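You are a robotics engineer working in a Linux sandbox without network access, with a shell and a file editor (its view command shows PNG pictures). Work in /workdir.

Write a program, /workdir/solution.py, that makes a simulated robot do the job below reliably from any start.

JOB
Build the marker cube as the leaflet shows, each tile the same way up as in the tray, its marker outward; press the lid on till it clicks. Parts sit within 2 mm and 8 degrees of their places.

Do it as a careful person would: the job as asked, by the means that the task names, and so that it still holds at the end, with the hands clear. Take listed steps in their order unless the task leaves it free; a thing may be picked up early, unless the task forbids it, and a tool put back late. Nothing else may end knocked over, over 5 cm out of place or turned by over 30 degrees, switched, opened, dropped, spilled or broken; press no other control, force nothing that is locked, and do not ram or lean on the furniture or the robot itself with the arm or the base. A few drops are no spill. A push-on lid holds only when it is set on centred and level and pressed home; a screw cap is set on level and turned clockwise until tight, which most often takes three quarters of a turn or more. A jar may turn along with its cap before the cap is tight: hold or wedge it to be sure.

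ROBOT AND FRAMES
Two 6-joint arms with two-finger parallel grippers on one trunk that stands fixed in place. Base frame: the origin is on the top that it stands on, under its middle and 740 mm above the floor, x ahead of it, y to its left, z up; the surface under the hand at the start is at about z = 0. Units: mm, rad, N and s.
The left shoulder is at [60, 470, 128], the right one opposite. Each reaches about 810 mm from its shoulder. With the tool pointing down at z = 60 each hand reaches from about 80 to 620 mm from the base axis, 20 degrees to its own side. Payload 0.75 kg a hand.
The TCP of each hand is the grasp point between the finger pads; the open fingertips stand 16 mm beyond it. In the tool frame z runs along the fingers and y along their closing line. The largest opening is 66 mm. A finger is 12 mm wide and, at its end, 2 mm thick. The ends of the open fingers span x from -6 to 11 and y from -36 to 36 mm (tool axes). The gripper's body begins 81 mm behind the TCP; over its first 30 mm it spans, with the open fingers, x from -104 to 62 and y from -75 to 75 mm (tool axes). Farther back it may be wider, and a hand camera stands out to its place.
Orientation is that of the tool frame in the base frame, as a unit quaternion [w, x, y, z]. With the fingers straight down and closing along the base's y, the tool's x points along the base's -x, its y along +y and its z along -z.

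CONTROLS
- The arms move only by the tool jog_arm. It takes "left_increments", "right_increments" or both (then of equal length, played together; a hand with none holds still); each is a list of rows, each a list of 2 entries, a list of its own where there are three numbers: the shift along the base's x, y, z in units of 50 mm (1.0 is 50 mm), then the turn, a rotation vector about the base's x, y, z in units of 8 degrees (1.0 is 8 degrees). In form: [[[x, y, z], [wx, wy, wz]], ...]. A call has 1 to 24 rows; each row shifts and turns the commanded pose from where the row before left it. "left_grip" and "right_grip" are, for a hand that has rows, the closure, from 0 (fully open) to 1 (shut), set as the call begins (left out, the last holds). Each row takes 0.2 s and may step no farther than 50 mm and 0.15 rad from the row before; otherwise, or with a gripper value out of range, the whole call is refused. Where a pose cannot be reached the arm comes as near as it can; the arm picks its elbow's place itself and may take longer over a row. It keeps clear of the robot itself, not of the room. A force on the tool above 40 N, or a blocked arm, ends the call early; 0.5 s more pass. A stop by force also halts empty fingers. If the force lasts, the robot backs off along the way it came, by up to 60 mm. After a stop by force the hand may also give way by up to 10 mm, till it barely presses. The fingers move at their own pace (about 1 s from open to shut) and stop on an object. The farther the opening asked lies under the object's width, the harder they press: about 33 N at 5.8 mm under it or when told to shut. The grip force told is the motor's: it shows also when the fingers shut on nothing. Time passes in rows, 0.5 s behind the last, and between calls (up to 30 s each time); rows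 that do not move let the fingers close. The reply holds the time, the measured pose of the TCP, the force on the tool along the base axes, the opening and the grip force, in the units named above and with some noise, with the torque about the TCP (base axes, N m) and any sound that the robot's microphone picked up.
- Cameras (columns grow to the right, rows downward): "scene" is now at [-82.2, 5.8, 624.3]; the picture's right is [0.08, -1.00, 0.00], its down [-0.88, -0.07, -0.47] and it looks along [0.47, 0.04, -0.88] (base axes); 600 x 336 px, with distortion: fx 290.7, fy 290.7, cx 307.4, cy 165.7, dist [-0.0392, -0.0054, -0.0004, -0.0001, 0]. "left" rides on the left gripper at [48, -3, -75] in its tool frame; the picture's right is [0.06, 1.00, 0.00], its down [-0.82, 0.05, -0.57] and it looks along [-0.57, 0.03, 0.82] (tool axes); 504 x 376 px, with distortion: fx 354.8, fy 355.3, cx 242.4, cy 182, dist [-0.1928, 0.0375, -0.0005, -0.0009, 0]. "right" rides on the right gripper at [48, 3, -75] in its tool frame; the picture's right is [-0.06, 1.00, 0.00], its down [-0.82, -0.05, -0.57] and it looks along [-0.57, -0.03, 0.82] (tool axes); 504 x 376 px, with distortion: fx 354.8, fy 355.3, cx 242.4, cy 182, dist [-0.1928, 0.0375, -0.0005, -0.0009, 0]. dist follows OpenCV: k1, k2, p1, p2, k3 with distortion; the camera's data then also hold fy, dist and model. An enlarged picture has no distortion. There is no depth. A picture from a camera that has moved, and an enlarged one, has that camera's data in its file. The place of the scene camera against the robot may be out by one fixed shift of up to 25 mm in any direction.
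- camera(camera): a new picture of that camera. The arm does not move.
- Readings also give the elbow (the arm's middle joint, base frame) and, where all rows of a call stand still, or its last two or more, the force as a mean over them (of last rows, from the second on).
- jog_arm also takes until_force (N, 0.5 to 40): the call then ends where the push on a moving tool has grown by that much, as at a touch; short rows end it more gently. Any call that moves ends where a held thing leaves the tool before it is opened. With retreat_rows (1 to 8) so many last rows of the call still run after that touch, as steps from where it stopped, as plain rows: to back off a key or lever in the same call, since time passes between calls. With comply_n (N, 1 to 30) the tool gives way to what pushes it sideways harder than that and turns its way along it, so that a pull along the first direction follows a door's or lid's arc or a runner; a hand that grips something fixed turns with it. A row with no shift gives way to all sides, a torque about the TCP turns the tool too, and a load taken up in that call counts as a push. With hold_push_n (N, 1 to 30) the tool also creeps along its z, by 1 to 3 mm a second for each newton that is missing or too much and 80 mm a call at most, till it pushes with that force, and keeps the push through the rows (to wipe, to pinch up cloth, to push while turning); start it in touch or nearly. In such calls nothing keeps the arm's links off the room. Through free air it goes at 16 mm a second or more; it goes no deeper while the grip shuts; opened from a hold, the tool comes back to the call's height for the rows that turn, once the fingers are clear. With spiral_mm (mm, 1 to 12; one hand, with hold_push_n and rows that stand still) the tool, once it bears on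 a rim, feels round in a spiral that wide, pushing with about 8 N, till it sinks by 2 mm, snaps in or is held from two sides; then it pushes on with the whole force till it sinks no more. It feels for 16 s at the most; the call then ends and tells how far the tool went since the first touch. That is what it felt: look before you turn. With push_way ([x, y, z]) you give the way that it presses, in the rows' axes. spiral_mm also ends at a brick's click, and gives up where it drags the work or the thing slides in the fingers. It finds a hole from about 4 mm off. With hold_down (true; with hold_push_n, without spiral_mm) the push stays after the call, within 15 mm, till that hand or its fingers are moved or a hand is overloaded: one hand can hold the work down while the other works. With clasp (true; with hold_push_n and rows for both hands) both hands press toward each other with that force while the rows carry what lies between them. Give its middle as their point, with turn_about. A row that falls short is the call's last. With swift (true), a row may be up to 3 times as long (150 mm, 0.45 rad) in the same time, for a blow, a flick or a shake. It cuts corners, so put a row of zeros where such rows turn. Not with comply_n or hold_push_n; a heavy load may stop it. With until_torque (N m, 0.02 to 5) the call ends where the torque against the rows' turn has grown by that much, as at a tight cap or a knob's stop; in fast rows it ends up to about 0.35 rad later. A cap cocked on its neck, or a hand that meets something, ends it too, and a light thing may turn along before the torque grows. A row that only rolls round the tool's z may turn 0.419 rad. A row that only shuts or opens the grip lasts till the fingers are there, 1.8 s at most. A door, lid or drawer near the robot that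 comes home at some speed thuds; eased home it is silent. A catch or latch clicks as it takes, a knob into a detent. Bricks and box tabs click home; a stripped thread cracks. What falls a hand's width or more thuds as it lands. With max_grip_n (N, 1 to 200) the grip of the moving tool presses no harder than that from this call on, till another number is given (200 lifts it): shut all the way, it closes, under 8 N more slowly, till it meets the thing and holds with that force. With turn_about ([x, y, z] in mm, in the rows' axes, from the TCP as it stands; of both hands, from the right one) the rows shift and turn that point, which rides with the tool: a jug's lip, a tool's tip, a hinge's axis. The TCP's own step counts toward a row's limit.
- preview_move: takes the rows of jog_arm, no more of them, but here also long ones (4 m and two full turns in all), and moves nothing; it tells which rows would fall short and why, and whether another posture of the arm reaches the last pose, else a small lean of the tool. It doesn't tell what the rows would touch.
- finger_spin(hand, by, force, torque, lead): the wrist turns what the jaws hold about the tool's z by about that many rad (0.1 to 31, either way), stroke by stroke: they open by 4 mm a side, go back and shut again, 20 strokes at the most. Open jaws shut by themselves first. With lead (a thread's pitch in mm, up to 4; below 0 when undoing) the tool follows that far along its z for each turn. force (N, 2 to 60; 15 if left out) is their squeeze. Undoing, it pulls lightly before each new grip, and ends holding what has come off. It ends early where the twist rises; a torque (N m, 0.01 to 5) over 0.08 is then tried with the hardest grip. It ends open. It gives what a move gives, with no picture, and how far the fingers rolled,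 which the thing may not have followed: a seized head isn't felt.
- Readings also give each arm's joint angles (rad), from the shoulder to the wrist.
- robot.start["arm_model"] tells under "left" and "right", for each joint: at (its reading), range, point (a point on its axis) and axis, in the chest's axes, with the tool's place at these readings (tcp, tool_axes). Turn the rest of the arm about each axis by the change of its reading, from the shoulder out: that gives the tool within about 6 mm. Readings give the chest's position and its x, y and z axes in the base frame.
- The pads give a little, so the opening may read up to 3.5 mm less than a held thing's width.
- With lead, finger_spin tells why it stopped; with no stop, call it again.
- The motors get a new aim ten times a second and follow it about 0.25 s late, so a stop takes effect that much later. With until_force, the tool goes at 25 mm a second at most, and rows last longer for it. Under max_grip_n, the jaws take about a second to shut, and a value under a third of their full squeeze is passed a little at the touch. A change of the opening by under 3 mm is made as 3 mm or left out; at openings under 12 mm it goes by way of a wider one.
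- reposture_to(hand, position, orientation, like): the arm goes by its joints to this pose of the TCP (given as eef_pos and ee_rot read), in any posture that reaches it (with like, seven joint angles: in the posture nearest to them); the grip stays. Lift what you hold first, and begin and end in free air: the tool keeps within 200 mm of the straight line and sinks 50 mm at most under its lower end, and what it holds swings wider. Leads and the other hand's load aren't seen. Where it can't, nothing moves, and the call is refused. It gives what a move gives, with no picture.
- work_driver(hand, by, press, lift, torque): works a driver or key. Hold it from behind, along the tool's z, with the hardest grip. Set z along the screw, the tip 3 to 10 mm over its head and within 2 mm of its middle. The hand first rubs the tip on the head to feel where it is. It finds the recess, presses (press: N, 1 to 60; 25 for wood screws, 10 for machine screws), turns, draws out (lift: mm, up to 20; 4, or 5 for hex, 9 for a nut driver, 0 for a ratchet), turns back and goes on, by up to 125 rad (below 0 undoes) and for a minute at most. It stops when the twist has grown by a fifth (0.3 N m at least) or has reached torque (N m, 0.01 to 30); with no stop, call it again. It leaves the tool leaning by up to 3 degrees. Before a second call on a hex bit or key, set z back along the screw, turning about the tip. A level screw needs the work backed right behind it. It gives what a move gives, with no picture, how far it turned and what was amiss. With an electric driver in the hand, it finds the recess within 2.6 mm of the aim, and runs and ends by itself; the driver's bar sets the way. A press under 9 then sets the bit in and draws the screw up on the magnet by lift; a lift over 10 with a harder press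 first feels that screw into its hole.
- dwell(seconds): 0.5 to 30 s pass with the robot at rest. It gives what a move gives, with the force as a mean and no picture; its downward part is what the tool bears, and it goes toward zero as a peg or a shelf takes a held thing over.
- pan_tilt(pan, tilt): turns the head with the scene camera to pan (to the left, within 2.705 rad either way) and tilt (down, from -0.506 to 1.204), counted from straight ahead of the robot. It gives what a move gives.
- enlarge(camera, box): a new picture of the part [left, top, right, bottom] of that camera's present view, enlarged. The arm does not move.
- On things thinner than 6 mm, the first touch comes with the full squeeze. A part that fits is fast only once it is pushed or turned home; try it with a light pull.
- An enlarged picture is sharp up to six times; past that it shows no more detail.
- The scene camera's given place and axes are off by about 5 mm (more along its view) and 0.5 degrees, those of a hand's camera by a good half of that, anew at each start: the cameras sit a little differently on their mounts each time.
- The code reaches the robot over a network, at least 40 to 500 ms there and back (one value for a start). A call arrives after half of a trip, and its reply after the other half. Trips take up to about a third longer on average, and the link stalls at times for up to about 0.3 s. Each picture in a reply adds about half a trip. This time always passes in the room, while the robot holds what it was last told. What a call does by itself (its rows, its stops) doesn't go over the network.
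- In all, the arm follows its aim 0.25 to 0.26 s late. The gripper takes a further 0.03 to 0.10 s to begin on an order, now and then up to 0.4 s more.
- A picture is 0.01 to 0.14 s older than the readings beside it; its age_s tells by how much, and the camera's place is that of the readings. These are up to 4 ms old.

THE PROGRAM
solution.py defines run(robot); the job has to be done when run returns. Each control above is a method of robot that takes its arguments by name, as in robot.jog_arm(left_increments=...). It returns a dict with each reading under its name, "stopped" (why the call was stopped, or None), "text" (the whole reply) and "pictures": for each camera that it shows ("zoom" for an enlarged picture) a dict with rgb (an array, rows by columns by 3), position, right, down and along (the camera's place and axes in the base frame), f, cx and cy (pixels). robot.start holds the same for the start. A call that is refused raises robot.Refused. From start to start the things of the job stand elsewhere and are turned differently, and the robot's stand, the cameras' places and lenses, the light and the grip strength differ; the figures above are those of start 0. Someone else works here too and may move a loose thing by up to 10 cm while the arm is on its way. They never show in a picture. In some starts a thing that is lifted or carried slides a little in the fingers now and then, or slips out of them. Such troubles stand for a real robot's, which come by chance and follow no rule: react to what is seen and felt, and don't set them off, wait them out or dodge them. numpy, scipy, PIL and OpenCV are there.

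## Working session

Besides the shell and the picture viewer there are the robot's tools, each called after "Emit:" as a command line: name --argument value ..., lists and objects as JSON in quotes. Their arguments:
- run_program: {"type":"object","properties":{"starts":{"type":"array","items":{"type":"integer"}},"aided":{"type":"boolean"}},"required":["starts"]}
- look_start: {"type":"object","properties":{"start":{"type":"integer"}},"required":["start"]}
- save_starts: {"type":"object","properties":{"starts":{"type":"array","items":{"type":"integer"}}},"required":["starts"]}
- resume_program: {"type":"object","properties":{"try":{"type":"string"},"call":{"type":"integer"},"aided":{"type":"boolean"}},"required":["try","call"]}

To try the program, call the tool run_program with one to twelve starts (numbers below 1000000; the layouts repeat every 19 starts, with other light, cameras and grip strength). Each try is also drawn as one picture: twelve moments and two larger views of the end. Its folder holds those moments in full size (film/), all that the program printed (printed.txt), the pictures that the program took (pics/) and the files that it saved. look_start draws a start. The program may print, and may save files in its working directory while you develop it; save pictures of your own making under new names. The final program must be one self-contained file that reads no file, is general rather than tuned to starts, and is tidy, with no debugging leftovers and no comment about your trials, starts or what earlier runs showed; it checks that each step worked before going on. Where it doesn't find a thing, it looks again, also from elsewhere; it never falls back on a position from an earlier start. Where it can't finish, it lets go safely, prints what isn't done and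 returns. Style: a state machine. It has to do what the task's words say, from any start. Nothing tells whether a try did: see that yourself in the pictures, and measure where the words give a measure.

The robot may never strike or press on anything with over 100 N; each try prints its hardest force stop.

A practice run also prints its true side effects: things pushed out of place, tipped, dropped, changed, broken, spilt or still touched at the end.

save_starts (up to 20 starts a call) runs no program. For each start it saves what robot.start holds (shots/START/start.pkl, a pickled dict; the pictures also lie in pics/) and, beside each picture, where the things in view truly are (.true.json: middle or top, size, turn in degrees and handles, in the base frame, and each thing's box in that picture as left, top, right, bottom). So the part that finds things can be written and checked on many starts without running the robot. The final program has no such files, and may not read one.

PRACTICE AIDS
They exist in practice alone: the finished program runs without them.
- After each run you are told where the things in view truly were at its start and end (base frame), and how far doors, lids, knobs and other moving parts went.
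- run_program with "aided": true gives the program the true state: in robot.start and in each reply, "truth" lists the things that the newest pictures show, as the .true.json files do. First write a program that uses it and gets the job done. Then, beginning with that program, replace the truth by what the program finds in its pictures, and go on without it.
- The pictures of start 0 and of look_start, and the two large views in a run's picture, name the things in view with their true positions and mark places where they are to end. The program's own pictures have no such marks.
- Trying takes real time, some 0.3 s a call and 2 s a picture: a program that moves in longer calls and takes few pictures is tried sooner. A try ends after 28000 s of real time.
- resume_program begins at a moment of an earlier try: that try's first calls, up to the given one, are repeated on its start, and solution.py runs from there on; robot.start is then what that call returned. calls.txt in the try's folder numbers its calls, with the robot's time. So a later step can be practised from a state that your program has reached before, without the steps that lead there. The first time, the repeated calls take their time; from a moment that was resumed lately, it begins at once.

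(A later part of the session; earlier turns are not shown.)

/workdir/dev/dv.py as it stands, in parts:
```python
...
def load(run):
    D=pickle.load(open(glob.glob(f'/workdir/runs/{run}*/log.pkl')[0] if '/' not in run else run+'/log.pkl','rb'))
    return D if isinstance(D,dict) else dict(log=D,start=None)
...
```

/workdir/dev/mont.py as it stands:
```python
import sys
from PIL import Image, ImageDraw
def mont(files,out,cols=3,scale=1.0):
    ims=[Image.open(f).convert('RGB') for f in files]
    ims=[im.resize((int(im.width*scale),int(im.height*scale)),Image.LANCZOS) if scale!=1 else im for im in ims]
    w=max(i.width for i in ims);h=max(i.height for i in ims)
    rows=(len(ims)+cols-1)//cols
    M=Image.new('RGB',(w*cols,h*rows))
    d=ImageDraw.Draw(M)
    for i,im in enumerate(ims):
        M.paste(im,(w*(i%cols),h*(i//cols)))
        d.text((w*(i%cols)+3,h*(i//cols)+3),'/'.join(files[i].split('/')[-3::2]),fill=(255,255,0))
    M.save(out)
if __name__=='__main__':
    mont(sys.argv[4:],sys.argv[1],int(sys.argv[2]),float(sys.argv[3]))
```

```bash
cd /workdir; cat src/30_arm.py; cat dev/mk.sh dev/trace.py dev/common.py dev/e7.py
```

```text
# ---------------------------------------------------------------------------------------------
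# Arms
# ---------------------------------------------------------------------------------------------

JOINTS = [0, 1, 3, 4, 5, 6]
JOINT_PLAY = np.array([2.5, 15.0, 6.5, 3.0, 3.5, 2.5]) / 1000    # half the dead band of each joint
FULL_OPENING = 66.0


class Link:
    """The line to the robot. It keeps the newest readings."""

    def __init__(self, robot):
        self.robot = robot
        self.readings = robot.start

    def call(self, control, **arguments):
        reply = getattr(self.robot, control)(**arguments)
        if "left_eef_pos" in reply:
            self.readings = reply
        return reply


class Chain:
    """The kinematics of one arm."""

    def __init__(self, model, chest):
        self.zero = np.array(model["at"])[JOINTS]
        self.limits = np.array(model["range"])[JOINTS]
        self.points = np.array(model["point"])[JOINTS] + chest
        self.axes = unit(np.array(model["axis"])[JOINTS])
        self.tool = pose(nearest_rotation(model["tool_axes"]), np.array(model["tcp"]) + chest)

    def forward(self, q, point=(0, 0, 0)):
        """The tool's pose, and the Jacobian of a point on the tool."""
        R, p = np.eye(3), np.zeros(3)
        axes, pivots = np.empty((6, 3)), np.empty((6, 3))
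        for i in range(6):
            axes[i], pivots[i] = R @ self.axes[i], R @ self.points[i] + p
            R = R @ rotation(self.axes[i] * (q[i] - self.zero[i]))
            p = pivots[i] - R @ self.points[i]
        T = pose(R, p) @ self.tool
        return T, np.hstack([np.cross(axes, apply(T, point) - pivots), axes]).T

    def solve(self, goal, seed):
        """The joint angles near the seed that reach the goal, or None."""
        q = np.array(seed, float)
        for _ in range(40):
            T, jacobian = self.forward(q)
            error = np.r_[goal[:3, 3] - T[:3, 3], rotation_vector(goal @ inverse(T))]
            step = np.linalg.lstsq(jacobian, error, rcond=None)[0]
            q += step * min(1.0, 0.4 / max(abs(step).max(), 1e-9))
            if abs(step).max() < 1e-5:
                return q
        return None

    def posture(self, goal):
        """The elbow-up joint angles for a pose, or None where a joint would pass its limit."""
        offset = goal[:2, 3] - self.points[0, :2]
        start = self.tool[:2, 3] - self.points[0, :2]
        swivel = np.arctan2(start[0] * offset[1] - start[1] * offset[0], start @ offset)
        seed = np.array([self.zero[0] + swivel * self.axes[0, 2], 0.2, 1.7, 0.0, 1.3, 0.0])
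        T = self.forward(seed)[0]
        seed[5] = np.sign(self.forward(seed)[1][3:, 5] @ T[:3, 2]) * rotation_vector(
            inverse(T) @ swing(goal[:3, 2], T[:3, 2]) @ goal)[2]
        q = self.solve(goal, seed)
        if q is None:
            return None
        q[5] = (q[5] + np.pi) % (2 * np.pi) - np.pi
        return q if self.slack(q) > 0.03 else None

    def slack(self, q):
        return min((q - self.limits[:, 0]).min(), (self.limits[:, 1] - q).min())


class Arm:
    """Moves one arm. Its joints stick and sag, so each is commanded somewhat beyond its goal."""

    def __init__(self, link, side):
        self.link, self.side = link, side
        self.chain = Chain(link.readings["arm_model"][side], np.array(link.readings["chest position"]))
        self.bias = np.array([1.0, -12.0, -2.0, 0.0, -2.0, 1.0]) / 1000
        self.heading = np.zeros(6)
        self.misreading = np.zeros(6)
        self.rebase()

    def read(self, name):
        return self.link.readings[f"{self.side}_{name}"]

    @property
    def read_pose(self):
        w, x, y, z = self.read("ee_rot")
        return pose(Rotation.from_quat([x, y, z, w]).as_matrix(), self.read("eef_pos"))

    @property
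    def joints(self):
        """Taken from the tool's pose, which reads more finely than the joints do."""
        coarse = np.array(self.read("joint angles"))[JOINTS]
        fine = self.chain.solve(self.read_pose, coarse)
        return (coarse if fine is None else fine) + self.misreading

    @property
    def tool(self):
        return self.chain.forward(self.joints)[0]

    @property
    def opening(self):
        return self.read("gripper_width")

    def rebase(self):
        self.command = self.joints
        self.commanded_pose = self.read_pose

    def level(self, T):
        """Corrects the wrist's readings so that a thing seen at T stands upright. Returns its new pose."""
        before, jacobian = self.chain.forward(self.joints)
        step = np.linalg.solve(jacobian[3:, 3:], rotation_vector(swing(T[:3, 2], UP)))
        self.misreading[3:] += step
        self.command[3:] += step
        return self.tool @ inverse(before) @ T

    def rows(self, commands):
        """The jog rows that lead through these joint commands, and the pose they end at."""
        rows, last = [], self.commanded_pose
        for command in commands:
            T = self.chain.forward(command - self.misreading)[0]
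            move, twist = T[:3, 3] - last[:3, 3], rotation_vector(T @ inverse(last))
            count = int(max(np.linalg.norm(move) / 49, np.linalg.norm(twist) / 0.148)) + 1
            rows += [[list(move / count / 50), list(np.degrees(twist) / count / 8)]] * count
            last = T
        return rows, last

    def send(self, commands, rest=0, **options):
        """Plays joint commands. Returns False if the robot broke off."""
        rows, self.commanded_pose = self.rows(commands)
        self.command = commands[-1].copy()
        rows += [[[0, 0, 0], [0, 0, 0]]] * rest
        for first in range(0, len(rows), 24):
            reply = self.link.call("jog_arm", **{f"{self.side}_increments": rows[first:first + 24]}, **options)
            if reply["stopped"] or any("out of reach" in key for key in reply):
                self.rebase()
                return False
        return True

    def follow(self, path, rest=1, **options):
        """Goes through a list of joint angles."""
        commands, last = [], self.joints
        for q in path:
            self.heading = np.where(abs(q - last) > 0.001, np.sign(q - last), self.heading)
            commands.append(q + self.bias + JOINT_PLAY * self.heading)
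            last = q
        return self.send(commands, rest, **options)

    def line(self, start, goal, pace):
        """Joint angles along a straight, eased move; the wrist turns the way that its limits allow."""
        end = self.chain.posture(goal)
        if end is None:
            return None
        origin, jacobian = self.chain.forward(start)
        spin = sum((end - start)[i] * np.sign(jacobian[5, i]) for i in (0, 5))
        tip = rotation_vector(pose(rotation(-spin * UP)) @ goal @ inverse(origin))
        move = goal[:3, 3] - origin[:3, 3]
        length = max(np.linalg.norm(move) / pace, (abs(spin) + np.linalg.norm(tip)) / 0.135)
        count = int(length) + 1 + 2 * (length > 1.5)
        speeds = np.minimum(np.minimum(np.arange(count), np.arange(count)[::-1]) * 0.35 + 0.3, 1)
        path = [start]
        for t in np.cumsum(speeds) / speeds.sum():
            R = rotation(t * spin * UP) @ rotation(t * tip) @ origin[:3, :3]
            q = self.chain.solve(pose(R, origin[:3, 3] + t * move), path[-1])
            if q is None or self.chain.slack(q) < min(0.02, self.chain.slack(start) - 0.01):
                return None
            path.append(q)
        return path[1:]

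    def travel(self, *goals, pace=35.0, free=True, **options):
        """Goes through the goals in straight lines. In free air it learns from where it ends."""
        path = [self.joints]
        for goal in goals:
            leg = self.line(path[-1], goal, pace)
            if leg is None:
                return False
            path += leg
        if not self.follow(path[1:], **options):
            return False
        if free:
            moved_far = abs(path[-1] - path[0]) > 0.02
            self.bias += moved_far * np.clip(0.6 * (path[-1] - self.joints), -0.01, 0.01)
        return True

    def synchronise(self, goal):
        """Makes the commanded pose a known one, by naming it outright."""
        x, y, z, w = Rotation.from_matrix(goal[:3, :3]).as_quat()
        self.link.call("reposture_to", hand=self.side, position=list(goal[:3, 3]), orientation=[w, x, y, z])
        self.commanded_pose, self.command = goal, self.chain.solve(goal, self.joints)

    def nudge(self, step):
        """Turns some joints by small angles; the others are eased back from the edge of their play."""
        heading = np.sign(step)
        self.command = self.command + step + JOINT_PLAY * (heading - self.heading) * np.where(heading, 1, 0.6)
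        self.heading = np.where(heading, heading, 0.4 * self.heading)
        return self.send([self.command], rest=1)

    def settle(self, goal, point, across=1.0, height=1.2, degrees=1.2, tries=6):
        """Trims the pose until a point on the tool is close enough to where the goal puts it."""
        for attempt in range(tries + 1):
            miss = apply(goal, point) - apply(self.tool, point)
            twist = rotation_vector(goal @ inverse(self.tool))
            level = np.degrees(np.linalg.norm(twist[:2])) < degrees
            square = np.degrees(abs(twist[2])) < degrees
            if np.linalg.norm(miss[:2]) < across and abs(miss[2]) < height and level and square:
                return True
            weights = 1 / np.array([across, across, height, *[np.radians(degrees)] * 3])
            jacobian = self.chain.forward(self.joints, point)[1] * weights[:, None]
            joints = [0, 1, 2] + [3, 4] * (not level) + [5] * (not square or not level)
            if attempt == tries or not self.nudge(0.8 * fewest_joints(jacobian, np.r_[miss, twist] * weights, joints)):
                return False

    def grip(self, opening, **options):
        closure = float(np.clip(1 - opening / FULL_OPENING, 0, 1))
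        return self.send([self.command], **{f"{self.side}_grip": closure}, **options)


def fewest_joints(jacobian, error, joints):
    """A joint step that removes a scaled error; every joint that moves adds scatter, so few do."""
    best, best_cost = None, np.inf
    for count in range(1, len(joints) + 1):
        for chosen in map(list, itertools.combinations(joints, count)):
            step = np.zeros(6)
            step[chosen] = np.linalg.lstsq(jacobian[:, chosen], error, rcond=None)[0]
            cost = np.sum((error - jacobian @ step) ** 2) + 0.25 * count
            if cost < best_cost:
                best, best_cost = step, cost
    return best


class Hand(Arm):
    """An arm with its camera, and what its fingers hold."""

    def __init__(self, link, side):
        super().__init__(link, side)
        self.lens = link.readings["pictures"][side]
        self.mount = inverse(self.read_pose) @ View(self.lens).pose
        self.mount_error = np.eye(4)

    def calibrate(self, picture):
        """Finds how the camera truly sits on the hand, from where it sees the open fingers."""
        view = View(picture)
        tool, fingers = view.pose @ inverse(self.mount), Fingers(self.opening)
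        rough = search(view, fingers, [tool], 9)
        rough = shift(*(apply(rough, fingers.centre) - apply(tool, fingers.centre))) @ tool
        seen, quality = fit(view, fingers, rough, (3, 0.1), 1.0)
        self.mount_error = inverse(tool) @ seen
        return quality > 0.8

    def look(self, points=None):
        """A new picture, enlarged round the points if there are any. Its tool is the pose it was taken at."""
        if points is None:
            picture = self.link.call("camera", camera=self.side)["pictures"][self.side]
        else:
            lens = View(self.lens)
            pixels = lens.project(apply(lens.pose @ inverse(self.tool @ inverse(self.mount_error) @ self.mount), points))
            box = box_round(pixels, lens.size)
            picture = self.link.call("enlarge", camera=self.side, box=box)["pictures"]["zoom"]
        as_read = View(picture).pose @ inverse(self.mount)
        tool = self.tool @ inverse(self.read_pose) @ as_read
        view = View(picture, tool @ inverse(self.mount_error) @ inverse(as_read), [(Fingers(self.opening), tool)])
        view.tool = tool
        return view


def box_round(pixels, size):
    """A box of the picture's own shape round some pixels, with a margin, inside the picture."""
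    low, high = pixels.min(axis=0) - 22, pixels.max(axis=0) + 22
    extent = size * np.clip(((high - low) / size).max(), 0.3, 0.95)
    corner = np.clip((low + high - extent) / 2, 0, size - extent)
    return [int(v) for v in (*corner, *(corner + extent))]
#!/bin/bash
cd /workdir; cat src/[0-3]*.py dev/trace.py dev/common.py dev/$1.py > solution.py; python -c "import solution"


# ---- dev trace ----
import pickle, time
np.set_printoptions(suppress=True,precision=2,linewidth=220)
LOG=[]
_call=Link.call
def _traced(self,control,**k):
    r=_call(self,control,**k)
    LOG.append(dict(name=control,args=k,reply=r,last={a:b for a,b in self.readings.items() if a!='pictures'},tag=TAG[0]))
    if r.get('stopped') or any('out of reach' in a for a in r) or 'sound' in r.get('text','').lower():
        print('   [%d %s]'%(len(LOG),control),r.get('stopped'),[l for l in r['text'].split('\n') if not l.startswith(('left','right','chest','head','clock'))or 'reach' in l])
    return r
TAG=['']
Link.call=_traced
def save_log(robot): pickle.dump(dict(start=robot.start,log=LOG),open('log.pkl','wb'))
def truth(r,name):
    t=r['truth']; t=t['things'] if isinstance(t,dict) else t
    return [a for a in t if name in a['name']][0]

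FRAME=Frame()
def tile_shape(key): return Plate((-19.5,-2,0),(19.5,2,44),1.2,key,shift(0,-2.28,22.5)@turn('x',90),2.96,2.6)
SH={'ballast':(Ring(14,(1,0.5,-1.5)),39,.5),'damper':(Ring(9,(1,-1,0)),9,.5),'sensor':(Ring(10,(0.3,-1,0.7)),272,.25),
 'lid':(Plate((-28,-28,0),(28,28,6),1.2,(-1,-0.3,1.3),shift(z=6.2),4.34,3.9),220,.4),
 'red m':(tile_shape((1,-1,0)),3,.5),'green':(tile_shape((-.5,1,-.7)),134,.35),'yellow':(tile_shape((.5,.5,-1)),45,.5),'orange':(tile_shape((1,-.3,-.7)),22,.5)}
HOLDER=Block((-23,-5,0),(23,5,10.5))
def desc(T): return '%s yaw %.1f tilt %s'%(T[:3,3].round(2),yaw_of(T),np.degrees(np.cross(UP,T[:3,2]))[:2].round(2))
NPIC=[0]
def show(view,items,name):
    from PIL import Image
    sc=1.3; im=cv2.resize(view.rgb,None,fx=sc,fy=sc,interpolation=cv2.INTER_CUBIC)
    for it in items:
        rows,px,n=view.edges(*it)
        if len(rows)==0: continue
        c=max(1,0.2*view.scale(apply(it[1],it[0].centre))); off,w=view.nearest_edges(px,n,rows[:,9:],3*c)
        for u,r,ww in zip(px,off,w): cv2.circle(im,tuple(int(a) for a in((u+0.5)*sc*16-8)),16,(0,255,0) if ww>0 and abs(r)<c else (255,0,255) if ww>0 else (0,200,255),-1,cv2.LINE_AA,4)
    Image.fromarray(im).save('d%03d_%s.jpg'%(len(LOG),name),quality=88)
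    LOG[-1]['items']=[(type(i[0]).__name__,i[1]) for i in items]; LOG[-1]['pose']=view.pose; LOG[-1]['tool']=getattr(view,'tool',None)
def start_up(robot):
    L=Link(robot); A={h:Hand(L,h) for h in('left','right')}
    for h in A: print(h,A[h].calibrate(robot.start['pictures'][h]),apply(A[h].mount_error,Fingers.TIP)-Fingers.TIP)
    for h,s in(('left',1),('right',-1)):
        A[h].travel(shift(200,s*170,230)@DOWN,shift(200,s*300,230)@DOWN,free=False); A[h].synchronise(shift(200,s*300,230)@DOWN)
    return L,A
def tip_at(z,yaw=0,tilt=0): return shift(z=z)@turn('z',yaw)@turn('y',tilt)@DOWN@shift(*-Fingers.TIP)
def locate(view,name,guess):
    sh,hue,sat=SH[name]; tile=name in('red m','green','yellow','orange')
    corners=sh.corners if not tile else box_corners((-19.5,-2,10),(19.5,2,44))
    c=[lay_on_patch(view,corners,guess,p) for p in patches(has_colour(view.rgb,hue,sat),100)]
    T,iou=max(c,key=lambda b:b[1]-np.linalg.norm(b[0][:3,3]-guess[:3,3])/200)
    T,q=fit(view,sh,T,(10,4),4,[(HOLDER,T)]*tile); T,q=fit(view,sh,T,(10,4),1,[(HOLDER,T)]*tile)
    print('  locate',name,'iou %.2f q %.2f'%(iou,q),desc(T),'off',(T-guess)[:3,3]); show(view,[(sh,T,[(HOLDER,T)]*tile)],name)
    return T
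def pick(a,name,T,G,width,force):
    sh=SH[name][0]; tile=name in('red m','green','yellow','orange')
    look=shift(z=60)@T@G@shift(20,0,0); up=look.copy(); up[2,3]=max(up[2,3],140)
    a.travel(up,look,**{a.side+'_grip':max(0,1-(width+18)/66)})
    T=locate(a.look(),name,T)
    a.travel(shift(z=22)@T@G)
    v=a.look(apply(T,sh.corners)); T2,q=fit(v,sh,T,(5,3),3,[(HOLDER,T)]*tile); print('  near q %.2f'%q,desc(T2),'off',(T2-T)[:3,3]); T=T2; show(v,[(sh,T,[(HOLDER,T)]*tile)],name)
    a.travel(shift(z=1.5)@T@G,pace=12); e=apply(T@G,Fingers.TIP)-apply(a.tool,Fingers.TIP); n=len(LOG)
    ok=a.settle(T@G,Fingers.TIP); print('  down err',e,'settled',ok,len(LOG)-n,apply(T@G,Fingers.TIP)-apply(a.tool,Fingers.TIP))
    H=inverse(a.tool)@T
    a.grip(0,max_grip_n=force,rest=3); print('  gripped',a.opening,a.read('gripper_force'))
    a.travel(a.tool@shift(z=-16),shift(z=70)@a.tool,pace=15)
    v=a.look(apply(a.tool@H,sh.corners)); T,q=fit(v,sh,v.tool@H,(3,4),3); H2=inverse(v.tool)@T
    print('  held q %.2f'%q,'moved in hand',desc(inverse(H)@H2),a.opening); show(v,[(sh,T)],name+'_held')
    return H2
def measure(a,sh,H,F,others,reach=2,tag=''):
    v=a.look(np.vstack([apply(F,FRAME.corners),apply(a.tool@H,sh.corners)]) if reach<10 else None)
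    T,q=fit(v,sh,v.tool@H,(2,3),2,[(FRAME,F)] if reach<=2 else []); bl=[(sh,T)]+[(s,F@X) for s,X in others]
    if reach>2: F=search(v,FRAME,[F@turn('z',y) for y in(-4,0,4)],reach,bl); F,qf=fit(v,FRAME,F,(8,4),3,bl); bl=[(sh,T)]+[(s,F@X) for s,X in others]
    F,qf=fit(v,FRAME,F,(4,2),1.5,bl)
    show(v,[(sh,T,[(FRAME,F)]),(FRAME,F,bl)],'m'+tag); H2=inverse(v.tool)@T
    print('  measure',tag,'q %.2f %.2f'%(q,qf),'frame',desc(F),'| part in frame',desc(inverse(F)@T),'| slip',desc(inverse(H)@H2),'F',a.read('wrist_force'))
    return H2,F

def run(robot):
    try:
        tr=lambda n:truth(robot.start,n)
        L,A=start_up(robot)
        a=A['right']
        for yaw in(0,90,180,45):
          for x in(130,110,95,80,65):
            path=a.line(a.joints,shift(200,0,130)@turn('z',yaw)@DOWN,3000); path+=a.line(path[-1],shift(x,0,100)@turn('z',yaw)@DOWN,3000)
            rows=a.rows([path[len(path)//2-1],path[-2],path[-1]])[0] if False else None
            T1=shift(200,0,130)@turn('z',yaw)@DOWN;C=a.commanded_pose
            rows=[[list((T1-C)[:3,3]/50),[0,0,yaw/8]],[[(x-200)/50,0,-0.6],[0,0,0]]]
            print(yaw,x,L.call('preview_move',right_increments=rows)['text'][:300])
        t=tr('frame'); F=shift(*t['centre'][:2],0)@turn('z',t['yaw']+90-90)
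        others=[]; a=A['left']; z=6
        for name,force in(('ballast',20),('damper',12),('sensor',15)):
            print(name); t=tr(name); sh=SH[name][0]; T=shift(*t['centre'][:2],t['foot_top_z'][0])
            H=pick(a,name,T,tip_at(3,0),26,force)
            tool=lambda zz:F@shift(z=zz)@turn('z',90)@inverse(H)
            a.travel(shift(z=130-a.tool[2,3])@a.tool,tool(100),shift(-15,0,0)@tool(75))
            H,F=measure(a,sh,H,F,others,25)
            a.travel(tool(48)); H,F=measure(a,sh,H,F,others)
            n=len(LOG); ok=a.settle(tool(46),H[:3,3],0.7,2,1.5); print('  settled',ok,len(LOG)-n); H,F=measure(a,sh,H,F,others)
            a.travel(tool(max(19,z+2)),pace=8,free=False); H,F=measure(a,sh,H,F,others,tag='down')
            a.grip(36,rest=2); a.travel(shift(z=45)@a.tool,pace=15)
            v=a.look(apply(F,FRAME.corners)); others.append((sh,shift(z=z))); F,q=fit(v,FRAME,F,(5,3),4,[(s,F@X) for s,X in others]); T,q2=fit(v,sh,F@shift(z=z),(2,1),3,[(FRAME,F)])
            print('  after',q,q2,desc(inverse(F)@T)); show(v,[(FRAME,F),(sh,T,[(FRAME,F)])],'after'); z+=sh.height
        a.travel(shift(z=60)@a.tool,shift(200,300,230)@DOWN)
        a=A['right']; name='red m'; t=tr(name); sh=SH[name][0]; T=shift(*t['centre'][:2],4)@turn('z',t['yaw'])
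        t=tr('frame'); F=shift(*t['centre'][:2],0)@turn('z',t['yaw'])
        H=pick(a,name,T,tip_at(35,90),39,25)
        tool=lambda zz:F@shift(0,-24.1,zz)@inverse(H)
        a.travel(shift(z=150-a.tool[2,3])@a.tool,tool(90),tool(75)); H,F=measure(a,sh,H,F,others,25)
        a.travel(tool(56)); H,F=measure(a,sh,H,F,others)
        n=len(LOG); ok=a.settle(tool(53),H[:3,3],0.5,1.5,0.8,10); print('  settled',ok,len(LOG)-n); H,F=measure(a,sh,H,F,others)
        for k in range(4):
            a.nudge(np.array([0,0.006,0,0,0,0])); H,F=measure(a,sh,H,F,others,tag='down')
    finally: save_log(robot)
```

View /workdir/start0/pics/000_scene.png

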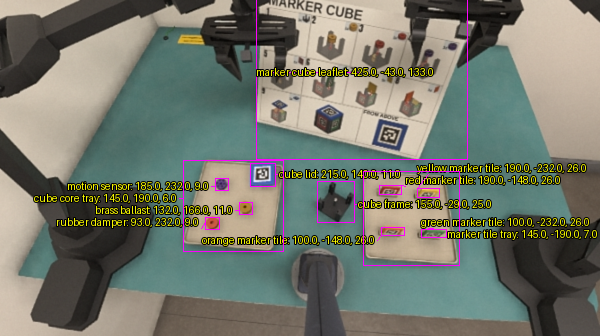

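```bash
cd /workdir; ls runs/*; ls runs/010*/ | head -50; cat dev/dv.py; cat shots/0/pics/*scene*.true.json | head -c 3500
```

```text
runs/002_start1:
pics

runs/003_start0:
calls.txt
film
film.png
pics
printed.txt
solution.py

runs/004_start0:
calls.txt
film
film.png
log.pkl
pics
printed.txt
solution.py

runs/005_start0:
calls.txt
film
film.png
log.pkl
pics
printed.txt
solution.py

runs/006_start3:
calls.txt
film
film.png
log.pkl
pics
printed.txt
solution.py

runs/007_start0:
calls.txt
film
film.png
log.pkl
pics
printed.txt
solution.py

runs/007_start1:
calls.txt
film
film.png
log.pkl
pics
printed.txt
solution.py

runs/007_start2:
calls.txt
film
film.png
log.pkl
pics
printed.txt
solution.py

runs/008_start4:
calls.txt
film
film.png
log.pkl
pics
printed.txt
solution.py

runs/008_start5:
calls.txt
film
film.png
log.pkl
pics
printed.txt
solution.py

runs/009_start6:
calls.txt
film
film.png
log.pkl
pics
printed.txt
solution.py

runs/010_start6:
calls.txt
d026_ballast.jpg
d028_ballast.jpg
d032_ballast_held.jpg
d034_m.jpg
d036_m.jpg
d041_m.jpg
d043_mdown.jpg
d046_after.jpg
d048_damper.jpg
d050_damper.jpg
d055_damper_held.jpg
d057_m.jpg
d059_m.jpg
d062_m.jpg
d064_mdown.jpg
d067_after.jpg
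d069_sensor.jpg
d071_sensor.jpg
d078_sensor_held.jpg
d080_m.jpg
d082_m.jpg
d085_m.jpg
d087_mdown.jpg
d090_after.jpg
d093_red m.jpg
d095_red m.jpg
d100_red m_held.jpg
d102_m.jpg
d104_m.jpg
d112_m.jpg
d114_mdown.jpg
d116_mdown.jpg
d118_mdown.jpg
d120_mdown.jpg
film
film.png
log.pkl
pics
printed.txt
solution.py
calls.txt
d026_ballast.jpg
d028_ballast.jpg
d032_ballast_held.jpg
d034_m.jpg
d036_m.jpg
d041_m.jpg
d043_mdown.jpg
d046_after.jpg
d048_damper.jpg
d050_damper.jpg
d055_damper_held.jpg
d057_m.jpg
d059_m.jpg
d062_m.jpg
d064_mdown.jpg
d067_after.jpg
d069_sensor.jpg
d071_sensor.jpg
d078_sensor_held.jpg
d080_m.jpg
d082_m.jpg
d085_m.jpg
d087_mdown.jpg
d090_after.jpg
d093_red m.jpg
d095_red m.jpg
d100_red m_held.jpg
d102_m.jpg
d104_m.jpg
d112_m.jpg
d114_mdown.jpg
d116_mdown.jpg
d118_mdown.jpg
d120_mdown.jpg
film
film.png
log.pkl
pics
printed.txt
solution.py
import sys,pickle,time,glob,json,os
import numpy as np,cv2
np.set_printoptions(suppress=True,precision=2,linewidth=220)
for f in sorted(glob.glob('/workdir/src/*.py')): exec(compile(open(f).read(),f,'exec'),globals())
from PIL import Image
def load(run):
    D=pickle.load(open(glob.glob(f'/workdir/runs/{run}*/log.pkl')[0] if '/' not in run else run+'/log.pkl','rb'))
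    return D if isinstance(D,dict) else dict(log=D,start=None)
def toolT(r,h):
    w,x,y,z=r[h+'_ee_rot']; return pose(Rotation.from_quat([x,y,z,w]).as_matrix(),r[h+'_eef_pos'])
def draw(view,items,scale=1.5,im=None,gamma=1):
    rgb=view.rgb if gamma==1 else (255*(view.rgb/255.)**gamma).astype(np.uint8)
    if im is None: im=cv2.resize(rgb,None,fx=scale,fy=scale,interpolation=cv2.INTER_CUBIC)
    for it in items:
        shape,T=it[:2]; rows,px,n=view.edges(shape,T,it[2] if len(it)>2 else ())
        if len(rows)==0: continue
        c=max(1,0.2*view.scale(apply(T,shape.centre)))
        off,w=view.nearest_edges(px,n,rows[:,9:],3*c)
        for u,r,ww in zip(px,off,w):
            col=(0,255,0) if ww>0 and abs(r)<c else (255,0,255) if ww>0 else (0,200,255)
            cv2.circle(im,tuple(((u+0.5)*scale*16-8).astype(int)),20,col,-1,cv2.LINE_AA,4)
    return im
def tile_up(ims,out='/workdir/dev/a.png',cols=3):
    w=max(i.shape[1] for i in ims);h=max(i.shape[0] for i in ims)
    M=Image.new('RGB',(w*cols,h*((len(ims)+cols-1)//cols)))
    for i,im in enumerate(ims): M.paste(Image.fromarray(im),(w*(i%cols),h*(i//cols)))
    M.save(out)
def desc(T): return '%s yaw %.1f tilt %s'%(T[:3,3].round(2),yaw_of(T),np.degrees(np.cross(UP,T[:3,2]))[:2].round(2))
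def truth_of(start,name):
    return [a for a in json.load(open(f'/workdir/shots/{start%19}/pics/000_scene.true.json'))['things'] if name in a['name']][0]
def calibrate(make,x0,items,sig,iters=4,reach=4):
    """items: (view,T,blockers). Joint fit of shape parameters and poses (sample sets must keep their order)."""
    x=np.array(x0,float); items=[list(i) for i in items]
    for it in range(iters):
        H=np.diag(1/np.square(np.array(sig,float)))*0.25; g=H@(np.array(x0)-x); allr=[]
        for I in items:
            v,T,bl=I; sh=make(x); T,q=fit(v,sh,T,(10,10),0.8,bl); I[1]=T
            rows,px,n=v.edges(sh,T,bl); off,w=v.nearest_edges(px,n,rows[:,9:],reach)
            Jp=[]
            for e in np.eye(len(x)):
                r2=make(x+e*0.01).edges(apply(inverse(T),v.eye))
                d=np.linalg.norm(r2[None,:,:3]-rows[:,None,:3],axis=2)+np.linalg.norm(r2[None,:,3:6]-rows[:,None,3:6],axis=2); k=d.argmin(1)
                Jp.append(((v.project(apply(T,r2[k,:3]))-px)*n).sum(1)*100*(d.min(1)<0.1))
            sl=np.stack([((v.project(apply(T,rows[:,:3]+1e-3*a))-px)*n).sum(1) for a in np.eye(3)],1)*1e3
            Jq=np.hstack([sl,np.cross(rows[:,:3]-sh.centre,sl)]); Jp=np.array(Jp).T
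            ww=w/(1+(off/(reach/2/(1+it*.5)))**2)**2
            A=Jq.T@(Jq*ww[:,None])+np.diag([1e-4]*3+[1]*3); B=Jq.T@(Jp*ww[:,None]); Ai=np.linalg.inv(A)
            H=H+Jp.T@(Jp*ww[:,None])-B.T@Ai@B; g=g+Jp.T@(ww*off)-B.T@Ai@(Jq.T@(ww*off)); allr+=list(abs(off[w>0]))
        x=x+np.linalg.solve(H,g)
    print('params',x.round(3),'sd',(0.5*np.sqrt(np.diag(np.linalg.inv(H)))).round(2),'median res px %.2f'%np.median(allr))
    return x,items
{"time_s": 0.0, "things": [{"name": "cube frame", "centre": [155.0, -29.0, 25.0], "size": [56.0, 56.0, 50.0], "yaw": -120.0, "tilt": 0, "foot_top_z": [0.0, 50.0], "box": [317, 181, 354, 222]}, {"name": "brass ballast", "centre": [132.0, 166.0, 11.0], "size": [26.0, 26.0, 14.0], "yaw": -132.0, "tilt": 0, "foot_top_z": [4.0, 18.0], "box": [239, 202, 252, 214]}, {"name": "rubber damper", "centre": [93.0, 232.0, 9.0], "size": [26.0, 26.0, 9.0], "yaw": -90.0, "tilt": 0, "foot_top_z": [4.0, 13.0], "box": [205, 217, 219, 229]}, {"name": "motion sensor", "centre": [185.0, 232.0, 9.0], "size": [26.0, 26.0, 10.0], "yaw": -90.0, "tilt": 0, "foot_top_z": [4.0, 14.0], "box": [215, 178, 228, 190]}, {"name": "red marker tile", "centre": [190.0, -148.0, 26.0], "size": [39.0, 4.0, 44.0], "yaw": -90.0, "tilt": 0, "foot_top_z": [4.0, 48.0], "box": [379, 185, 401, 194]}, {"name": "green marker tile", "centre": [100.0, -232.0, 26.0], "size": [39.0, 4.0, 44.0], "yaw": -90.0, "tilt": 0, "foot_top_z": [4.0, 48.0], "box": [421, 229, 446, 237]}, {"name": "yellow marker tile", "centre": [190.0, -232.0, 26.0], "size": [39.0, 4.0, 44.0], "yaw": -90.0, "tilt": 0, "foot_top_z": [4.0, 48.0], "box": [417, 188, 439, 197]}, {"name": "orange marker tile", "centre": [100.0, -148.0, 26.0], "size": [39.0, 4.0, 44.0], "yaw": -90.0, "tilt": 0, "foot_top_z": [4.0, 48.0], "box":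 [381, 227, 404, 235]}, {"name": "cube lid", "centre": [215.0, 140.0, 11.0], "size": [56.0, 56.0, 13.0], "yaw": -172.0, "tilt": 1, "foot_top_z": [4.0, 18.0], "box": [250, 163, 275, 186]}, {"name": "marker cube leaflet", "centre": [425.0, -43.0, 133.0], "size": [420.0, 193.0, 265.0], "yaw": -102.0, "tilt": 0, "foot_top_z": [0.0, 265.0], "box": [256, -9, 467, 159]}, {"name": "cube core tray", "centre": [145.0, 190.0, 6.0], "size": [190.0, 200.0, 12.0], "yaw": -90.0, "tilt": 0, "foot_top_z": [0.0, 12.0], "box": [183, 160, 283, 251]}, {"name": "marker tile tray", "centre": [145.0, -190.0, 7.0], "size": [190.0, 200.0, 14.0], "yaw": -90.0, "tilt": 0, "foot_top_z": [0.0, 14.0], "box": [363, 171, 459, 265]}]}
```

```bash
cd /workdir; python - <<'E'
import json
for s in range(19):
    th=json.load(open(f'shots/{s}/pics/000_scene.true.json'))['things']
    print(s,' | '.join('%s %d,%d,%d y%d t%d'%(t['name'].replace('marker ','').replace('cube ','')[:7],*t['centre'][:2],t['foot_top_z'][0],t['yaw'],t['tilt']) for t in th))
E
cat runs/010_start6/printed.txt | tail -70
```

```text
0 frame 155,-29,0 y-120 t0 | brass b 132,166,4 y-132 t0 | rubber  93,232,4 y-90 t0 | motion  185,232,4 y-90 t0 | red til 190,-148,4 y-90 t0 | green t 100,-232,4 y-90 t0 | yellow  190,-232,4 y-90 t0 | orange  100,-148,4 y-90 t0 | lid 215,140,4 y-172 t1 | leaflet 425,-43,0 y-102 t0 | core tr 145,190,0 y-90 t0 | tile tr 145,-190,0 y-90 t0
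1 frame 154,-27,0 y-72 t0 | brass b 63,128,4 y-56 t0 | rubber  43,232,4 y-90 t0 | motion  135,232,4 y-90 t0 | red til 140,-148,4 y-90 t0 | green t 50,-232,4 y-90 t0 | yellow  140,-232,4 y-90 t0 | orange  50,-148,4 y-90 t0 | lid 149,134,4 y60 t1 | leaflet 415,-56,0 y-96 t0 | tile tr 95,-190,0 y-90 t0 | core tr 95,190,0 y-90 t0
2 frame 164,-20,0 y-120 t0 | brass b 134,162,4 y-152 t0 | rubber  93,232,4 y-90 t0 | motion  185,232,4 y-90 t0 | red til 190,-148,4 y-90 t0 | green t 100,-232,4 y-90 t0 | yellow  190,-232,4 y-90 t0 | orange  100,-148,4 y-90 t0 | lid 107,73,-1 y-90 t7 | leaflet 468,23,0 y-96 t0 | core tr 145,190,0 y-90 t0 | tile tr 145,-190,0 y-90 t0
3 frame 211,-24,0 y-75 t0 | brass b 121,119,4 y102 t0 | rubber  93,232,4 y-90 t0 | motion  185,232,4 y-90 t0 | red til 190,-148,4 y-90 t0 | green t 100,-232,4 y-90 t0 | yellow  190,-232,4 y-90 t0 | orange  100,-148,4 y-90 t0 | lid 188,165,4 y-179 t0 | leaflet 454,-63,0 y-96 t0 | tile tr 145,-190,0 y-90 t0 | core tr 145,190,0 y-90 t0
4 frame 95,-26,0 y-91 t0 | brass b 59,111,4 y-44 t0 | rubber  43,232,4 y-90 t0 | motion  135,232,4 y-90 t0 | red til 130,-147,4 y-88 t0 | green t 42,-234,4 y-88 t0 | yellow  132,-231,4 y-88 t0 | orange  40,-150,4 y-88 t0 | lid 122,132,4 y-7 t0 | leaflet 360,-42,0 y-99 t0 | core tr 95,190,0 y-90 t0 | tile tr 86,-190,0 y-88 t0
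5 frame 175,78,0 y-86 t0 | brass b 98,102,0 y-155 t0 | rubber  93,282,4 y-90 t0 | motion  185,282,4 y-90 t0 | red til 190,-98,4 y-90 t0 | green t 100,-182,4 y-90 t0 | yellow  190,-182,4 y-90 t0 | orange  100,-98,4 y-90 t0 | lid 207,197,4 y45 t1 | leaflet 420,1,0 y-92 t0 | tile tr 145,-140,0 y-90 t0 | core tr 145,240,0 y-90 t0
6 frame 182,-6,0 y-86 t0 | brass b 110,25,0 y11 t0 | rubber  93,232,4 y-90 t0 | motion  185,232,4 y-90 t0 | red til 188,-151,4 y-87 t0 | green t 102,-239,4 y-87 t0 | yellow  192,-235,4 y-87 t0 | orange  98,-155,4 y-87 t0 | lid 164,152,4 y-56 t0 | leaflet 399,50,0 y-97 t0 | core tr 145,190,0 y-90 t0 | tile tr 145,-195,0 y-87 t0
7 frame 170,-27,0 y-113 t0 | brass b 67,157,4 y95 t0 | rubber  93,232,4 y-90 t0 | motion  185,232,4 y-90 t0 | red til 195,-153,4 y-88 t0 | green t 108,-240,4 y-88 t0 | yellow  198,-237,4 y-88 t0 | orange  105,-156,4 y-88 t0 | lid 185,152,4 y-90 t0 | leaflet 416,40,0 y-100 t0 | tile tr 151,-197,0 y-88 t0 | core tr 145,190,0 y-90 t0
8 frame 200,42,0 y-76 t0 | brass b 98,50,0 y-73 t0 | rubber  93,232,4 y-90 t0 | motion  185,232,4 y-90 t0 | red til 190,-148,4 y-90 t0 | green t 100,-232,4 y-90 t0 | yellow  190,-232,4 y-90 t0 | orange  100,-148,4 y-90 t0 | lid 95,153,4 y-18 t0 | leaflet 443,88,0 y-90 t0 | core tr 145,190,0 y-90 t0 | tile tr 145,-190,0 y-90 t0
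9 frame 145,28,0 y-117 t0 | brass b 133,190,4 y99 t0 | rubber  93,282,4 y-90 t0 | motion  185,282,4 y-90 t0 | red til 190,-98,4 y-90 t0 | green t 100,-182,4 y-90 t0 | yellow  190,-182,4 y-90 t0 | orange  100,-98,4 y-90 t0 | lid 205,194,4 y-19 t0 | leaflet 454,64,0 y-70 t0 | tile tr 145,-140,0 y-90 t0 | core tr 145,240,0 y-90 t0
10 frame 192,-30,0 y-120 t0 | brass b 87,52,0 y18 t0 | rubber  98,239,4 y-92 t0 | motion  190,235,4 y-92 t0 | red til 208,-152,4 y-89 t0 | green t 119,-237,4 y-89 t0 | yellow  209,-236,4 y-89 t0 | orange  118,-153,4 y-89 t0 | lid 156,150,4 y140 t0 | leaflet 427,7,0 y-92 t0 | core tr 148,195,0 y-92 t0 | tile tr 164,-194,0 y-89 t0
11 frame 211,3,0 y-75 t0 | brass b 90,-22,0 y57 t0 | rubber  95,238,4 y-92 t0 | motion  187,234,4 y-92 t0 | red til 205,-141,4 y-89 t0 | green t 116,-226,4 y-89 t0 | yellow  206,-225,4 y-89 t0 | orange  115,-142,4 y-89 t0 | lid 118,135,4 y88 t0 | leaflet 463,28,0 y-93 t0 | tile tr 160,-184,0 y-89 t0 | core tr 145,194,0 y-92 t0
12 frame 185,-18,0 y-95 t0 | brass b 116,26,0 y-99 t0 | rubber  96,234,4 y-92 t0 | motion  188,231,4 y-92 t0 | red til 190,-148,4 y-90 t0 | green t 100,-232,4 y-90 t0 | yellow  190,-232,4 y-90 t0 | orange  100,-148,4 y-90 t0 | lid 185,151,4 y-92 t0 | leaflet 451,59,0 y-87 t0 | tile tr 145,-190,0 y-90 t0 | core tr 147,190,0 y-92 t0
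13 frame 200,39,0 y-90 t0 | brass b 87,44,0 y4 t0 | rubber  101,232,4 y-91 t0 | motion  192,230,4 y-91 t0 | red til 191,-141,4 y-89 t0 | green t 103,-226,4 y-89 t0 | yellow  193,-225,4 y-89 t0 | orange  101,-142,4 y-89 t0 | lid 191,150,4 y-91 t0 | leaflet 395,-31,0 y-89 t0 | tile tr 147,-183,0 y-89 t0 | core tr 151,189,0 y-91 t0
14 frame 101,8,0 y-78 t0 | brass b 64,156,4 y67 t0 | rubber  61,226,4 y-89 t0 | motion  153,228,4 y-89 t0 | red til 150,-150,4 y-88 t0 | green t 63,-237,4 y-88 t0 | yellow  153,-234,4 y-88 t0 | orange  60,-153,4 y-88 t0 | lid 155,148,4 y-89 t0 | leaflet 418,-47,0 y-87 t0 | core tr 114,185,0 y-89 t0 | tile tr 106,-193,0 y-88 t0
15 frame 213,-20,0 y-78 t0 | brass b 65,139,4 y-64 t0 | rubber  93,232,4 y-90 t0 | motion  185,232,4 y-90 t0 | red til 197,-145,4 y-90 t0 | green t 108,-230,4 y-90 t0 | yellow  198,-229,4 y-90 t0 | orange  107,-146,4 y-90 t0 | lid 162,142,4 y99 t0 | leaflet 403,5,0 y-88 t0 | tile tr 152,-187,0 y-90 t0 | core tr 145,190,0 y-90 t0
16 frame 204,-13,0 y-72 t0 | brass b 110,22,0 y60 t0 | rubber  93,232,4 y-90 t0 | motion  185,232,4 y-90 t0 | red til 190,-148,4 y-90 t0 | green t 100,-232,4 y-90 t0 | yellow  190,-232,4 y-90 t0 | orange  100,-148,4 y-90 t0 | lid 206,160,4 y-77 t0 | leaflet 442,5,0 y-108 t0 | core tr 145,190,0 y-90 t0 | tile tr 145,-190,0 y-90 t0
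17 frame 171,26,0 y-75 t0 | brass b 68,168,4 y71 t0 | rubber  93,232,4 y-90 t0 | motion  185,232,4 y-90 t0 | red til 190,-148,4 y-90 t0 | green t 100,-232,4 y-90 t0 | yellow  190,-232,4 y-90 t0 | orange  100,-148,4 y-90 t0 | lid 196,134,4 y-94 t0 | leaflet 416,-3,0 y-104 t0 | core tr 145,190,0 y-90 t0 | tile tr 145,-190,0 y-90 t0
18 frame 188,13,0 y-58 t0 | brass b 100,17,0 y26 t0 | rubber  87,238,4 y-92 t0 | motion  179,234,4 y-92 t0 | red til 196,-150,4 y-89 t0 | green t 107,-235,4 y-89 t0 | yellow  197,-234,4 y-89 t0 | orange  106,-151,4 y-89 t0 | lid 75,144,4 y64 t0 | leaflet 453,-55,0 y-79 t0 | tile tr 152,-193,0 y-89 t0 | core tr 138,194,0 y-92 t0
0 130 every row is in reach
0 110 every row is in reach
0 95 every row is in reach
0 80 every row is in reach
0 65 every row is in reach
90 130 every row is in reach
90 110 every row is in reach
90 95 every row is in reach
90 80 every row is in reach
90 65 right hand would fall short: row 2 (row 2: the arm would meet the robot's body; short by 4.0 mm and 0.0 rad; no clear posture reaches the last pose from here; it does with the tool turned by [0.0, 0.524, 0.0] rad about the base axes)
180 130 every row is in reach
180 110 every row is in reach
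180 95 every row is in reach
180 80 right hand would fall short: row 2 (row 2: the arm would meet the robot's body; short by 14.0 mm and 0.0 rad; no clear posture reaches the last pose from here; it does with the tool turned by [-0.192, 0.192, 0.0] rad about the base axes)
180 65 right hand would fall short: row 2 (row 2: the arm would meet the robot's body; short by 29.0 mm and 0.0 rad; no clear posture reaches the last pose from here; it does with the tool turned by [-0.192, 0.192, 0.0] rad about the base axes)
45 130 every row is in reach
45 110 every row is in reach
45 95 every row is in reach
45 80 every row is in reach
45 65 every row is in reach
ballast
  locate ballast iou 0.84 q 0.89 [104.61  26.23   2.68] yaw -0.0 tilt [-0.97  1.47] off [-5.39  1.23  2.68]
  near q 0.91 [106.23  26.4    3.85] yaw -0.0 tilt [-0.87  1.86] off [1.62 0.17 1.17]
  down err [ 0.1   0.03 -0.88] settled True 0 [ 0.1   0.03 -0.88]
  gripped 24.6 17.6
  held q 0.88 moved in hand [1.11 0.13 1.22] yaw -0.0 tilt [-0.16 -0.16] 24.6
  measure  q 0.90 0.82 frame [176.02  -6.5    2.72] yaw -87.1 tilt [-1.17  2.94] | part in frame [  0.67 -13.93  72.45] yaw 90.7 tilt [3.13 0.07] | slip [-0.17 -0.12  0.13] yaw -0.0 tilt [-0.42  0.  ] F [1.7, -5.6, 4.3]
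  measure  q 0.86 0.86 frame [177.67  -6.67   4.35] yaw -86.9 tilt [-1.38  2.93] | part in frame [ 0.3  -1.03 47.66] yaw 89.4 tilt [0.08 0.32] | slip [ 0.1   0.05 -0.06] yaw -0.0 tilt [ 0.32 -0.21] F [1.7, -5.0, 5.0]
  settled True 4
  measure  q 0.85 0.87 frame [177.5   -6.55   4.41] yaw -86.9 tilt [-1.37  2.96] | part in frame [ 0.19  0.53 47.44] yaw 89.6 tilt [0.17 0.33] | slip [ 0.06  0.03 -0.09] yaw -0.0 tilt [-0.16 -0.  ] F [-1.3, 3.8, -0.6]
  measure down q 0.87 0.24 frame [179.14  -7.32   4.63] yaw -87.8 tilt [-2.44  1.32] | part in frame [ 0.56  1.   19.7 ] yaw 91.0 tilt [-1.67  2.  ] | slip [-0.08  0.04  0.96] yaw 0.0 tilt [0.78 0.08] F [0.7, -5.1, 5.2]
  after 0.8745387453874539 0.9636363636363636 [-0.29  0.13  5.72] yaw 0.0 tilt [0.31 0.26]
damper
  locate damper iou 0.97 q 0.89 [ 85.32 233.19   3.42] yaw -0.0 tilt [ 0.13 -0.34] off [-7.68  1.19 -0.58]
  near q 0.97 [ 87.37 233.25   5.44] yaw -0.0 tilt [-0.78  0.97] off [2.05 0.06 2.02]
  down err [ 0.7   0.16 -1.44] settled True 1 [-0.5  -0.08 -1.04]
  gripped 24.4 10.8
  held q 0.98 moved in hand [ 1.97  0.26 -0.78] yaw 0.0 tilt [-0.27 -0.56] 24.4
  measure  q 0.96 0.82 frame [176.84  -9.16   3.72] yaw -86.7 tilt [-1.51  2.95] | part in frame [ -0.4  -14.34  72.79] yaw 89.8 tilt [-0.53  0.11] | slip [-0.45 -0.11  0.8 ] yaw -0.0 tilt [-0.06  0.09] F [1.2, -5.5, 7.2]
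  measure  q 0.98 0.88 frame [178.38  -7.98   4.61] yaw -86.5 tilt [-1.41  2.93] | part in frame [-0.58  1.49 43.  ] yaw 89.6 tilt [0.47 0.51] | slip [ 0.36  0.09 -0.49] yaw -0.0 tilt [ 0.2  -0.51] F [2.5, -5.5, 5.3]
  settled True 2
  measure  q 0.98 0.88 frame [178.47  -8.23   4.53] yaw -86.5 tilt [-1.4   2.91] | part in frame [-0.15 -0.35 46.31] yaw 89.8 tilt [ 0.51 -0.11] | slip [-0.01 -0.04 -0.  ] yaw 0.0 tilt [-0.19  0.  ] F [5.0, -17.4, -0.8]
  measure down q 0.32 0.86 frame [178.96  -8.57   4.31] yaw -86.4 tilt [-1.28  2.82] | part in frame [ 0.51 -0.15 30.05] yaw 90.2 tilt [ 0.99 -1.47] | slip [ 0.2  -0.25 -0.46] yaw 0.0 tilt [-0.62 -0.84] F [1.5, -2.3, 15.3]
  after 0.8484848484848485 0.92 [-0.19 -0.34 21.08] yaw -0.0 tilt [ 0.85 -0.15]
sensor
  locate sensor iou 0.94 q 0.87 [178.18 230.61   3.67] yaw 0.0 tilt [-0.59 -1.14] off [-6.82 -1.39 -0.33]
  near q 0.42 [177.72 231.76  10.24] yaw 0.1 tilt [-1.13 -7.39] off [-0.45  1.15  6.57]
  down err [-0.4   1.19 -2.16] settled True 3 [-0.01 -0.13  0.23]
  gripped 24.4 13.9
  held q 0.51 moved in hand [-0.85  0.07 -0.76] yaw 0.0 tilt [-0.1  -2.67] 24.4
   [79 jog_arm] stopped in row 6 (left hand): the held thing left the tool; the commanded pose is now the measured one ['stopped in row 6 (left hand): the held thing left the tool; the commanded pose is now the measured one']
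  measure  q 0.06 0.81 frame [172.62 -10.83   4.91] yaw -86.5 tilt [-1.61  2.88] | part in frame [-125.9     7.34  104.6 ] yaw 88.0 tilt [6.36 0.58] | slip [ 0.56 -0.33  0.21] yaw 0.0 tilt [0.04 0.22] F [-0.3, -0.3, 1.1]
  measure  q 0.19 0.17 frame [172.32 -10.28   4.51] yaw -84.8 tilt [-0.74  3.66] | part in frame [ 0.4  -2.25 49.12] yaw 88.3 tilt [ 2.1  -1.59] | slip [-0.02  0.15 -0.29] yaw 0.0 tilt [-0.31 -1.3 ] F [-5.9, 18.9, -2.0]
  settled True 2
  measure  q 0.19 0.20 frame [171.99 -10.17   4.74] yaw -85.5 tilt [-0.42  4.29] | part in frame [-0.18 -0.4  46.2 ] yaw 90.1 tilt [ 4.34 -0.5 ] | slip [ 0.34  0.62 -0.08] yaw -0.0 tilt [ 0.27 -3.18] F [-3.2, 11.0, 0.0]
  measure down q 0.13 0.25 frame [172.34 -11.04   5.84] yaw -86.6 tilt [-1.82  3.37] | part in frame [ 1.09  0.96 39.01] yaw 91.4 tilt [-0.25  0.54] | slip [-0.26 -0.01 -0.14] yaw 0.0 tilt [-0.05 -0.16] F [-4.6, 13.4, 7.3]
  after 0.2581818181818182 0.32432432432432434 [ 0.38  1.38 28.87] yaw 0.0 tilt [-0.04 -0.02]
  locate red m iou 0.88 q 1.00 [ 171.58 -144.52    5.58] yaw -89.1 tilt [2.52 3.72] off [-16.42   6.48   1.58]
  near q 0.74 [ 175.38 -144.5     0.16] yaw -89.7 tilt [2.81 3.59] off [ 3.8   0.03 -5.42]
  down err [ 0.5  -1.32 -0.64] settled True 1 [0.2  0.81 0.66]
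  gripped 38.1 23.8
  held q 0.36 moved in hand [ 0.71  3.59 -2.74] yaw -0.3 tilt [ 1.71 -0.08] 38.1
  measure  q 0.33 0.81 frame [166.17  -3.9    2.72] yaw -86.5 tilt [2.35 4.35] | part in frame [ -0.11 -14.07  68.82] yaw 0.1 tilt [ 3.87 -2.89] | slip [ 0.05 -0.26  0.07] yaw -0.3 tilt [-0.29  0.1 ] F [1.4, 3.5, 6.1]
  measure  q 0.35 0.50 frame [166.97  -4.72   3.84] yaw -86.7 tilt [0.65 5.31] | part in frame [  1.16 -24.68  52.03] yaw 1.0 tilt [3.03 2.03] | slip [-0.45  1.01  0.89] yaw 0.6 tilt [2.15 0.89] F [3.6, 18.5, 0.4]
  settled True 7
  measure  q 0.40 0.76 frame [168.18  -2.76   3.74] yaw -86.8 tilt [2.44 4.2 ] | part in frame [  0.47 -24.9   55.21] yaw -0.0 tilt [-3.06 -2.78] | slip [ 0.4  -0.87  1.69] yaw -0.2 tilt [-2.07 -0.99] F [4.9, 10.8, 1.8]
  measure down q 0.41 0.81 frame [167.93  -2.86   3.35] yaw -86.8 tilt [2.47 4.21] | part in frame [  1.83 -25.57  54.13] yaw -0.1 tilt [-3.65 -3.08] | slip [ 0.   -0.2   0.31] yaw -0.1 tilt [-0.5  -0.02] F [0.4, 2.1, 4.5]
  measure down q 0.41 0.80 frame [168.47  -2.86   3.36] yaw -86.9 tilt [2.5  4.16] | part in frame [  2.46 -25.79  50.41] yaw -0.0 tilt [-3.86 -3.56] | slip [ 0.03 -0.01 -0.  ] yaw 0.0 tilt [-0.03 -0.01] F [-1.7, -7.8, 0.2]
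  measure down q 0.42 0.81 frame [168.69  -3.14   3.53] yaw -86.8 tilt [2.47 4.21] | part in frame [  2.74 -25.94  48.12] yaw -0.1 tilt [-3.89 -3.77] | slip [-0.02  0.    0.05] yaw -0.0 tilt [ 0.04 -0.  ] F [-0.6, -4.7, 2.4]
  measure down q 0.43 0.82 frame [169.09  -3.3    3.56] yaw -86.9 tilt [2.43 4.19] | part in frame [  3.33 -26.11  43.97] yaw -0.0 tilt [-4.02 -4.2 ] | slip [ 0.01  0.03 -0.01] yaw -0.0 tilt [0.04 0.01] F [-3.3, -12.7, -1.9]
```

```bash
cd /workdir; python dev/mont.py dev/a.png 3 0.8 "runs/010_start6/d093_red m.jpg" "runs/010_start6/d095_red m.jpg" "runs/010_start6/d100_red m_held.jpg" runs/010_start6/d104_m.jpg runs/010_start6/d062_m.jpg runs/010_start6/d067_after.jpg
```

```text
(no output)
```

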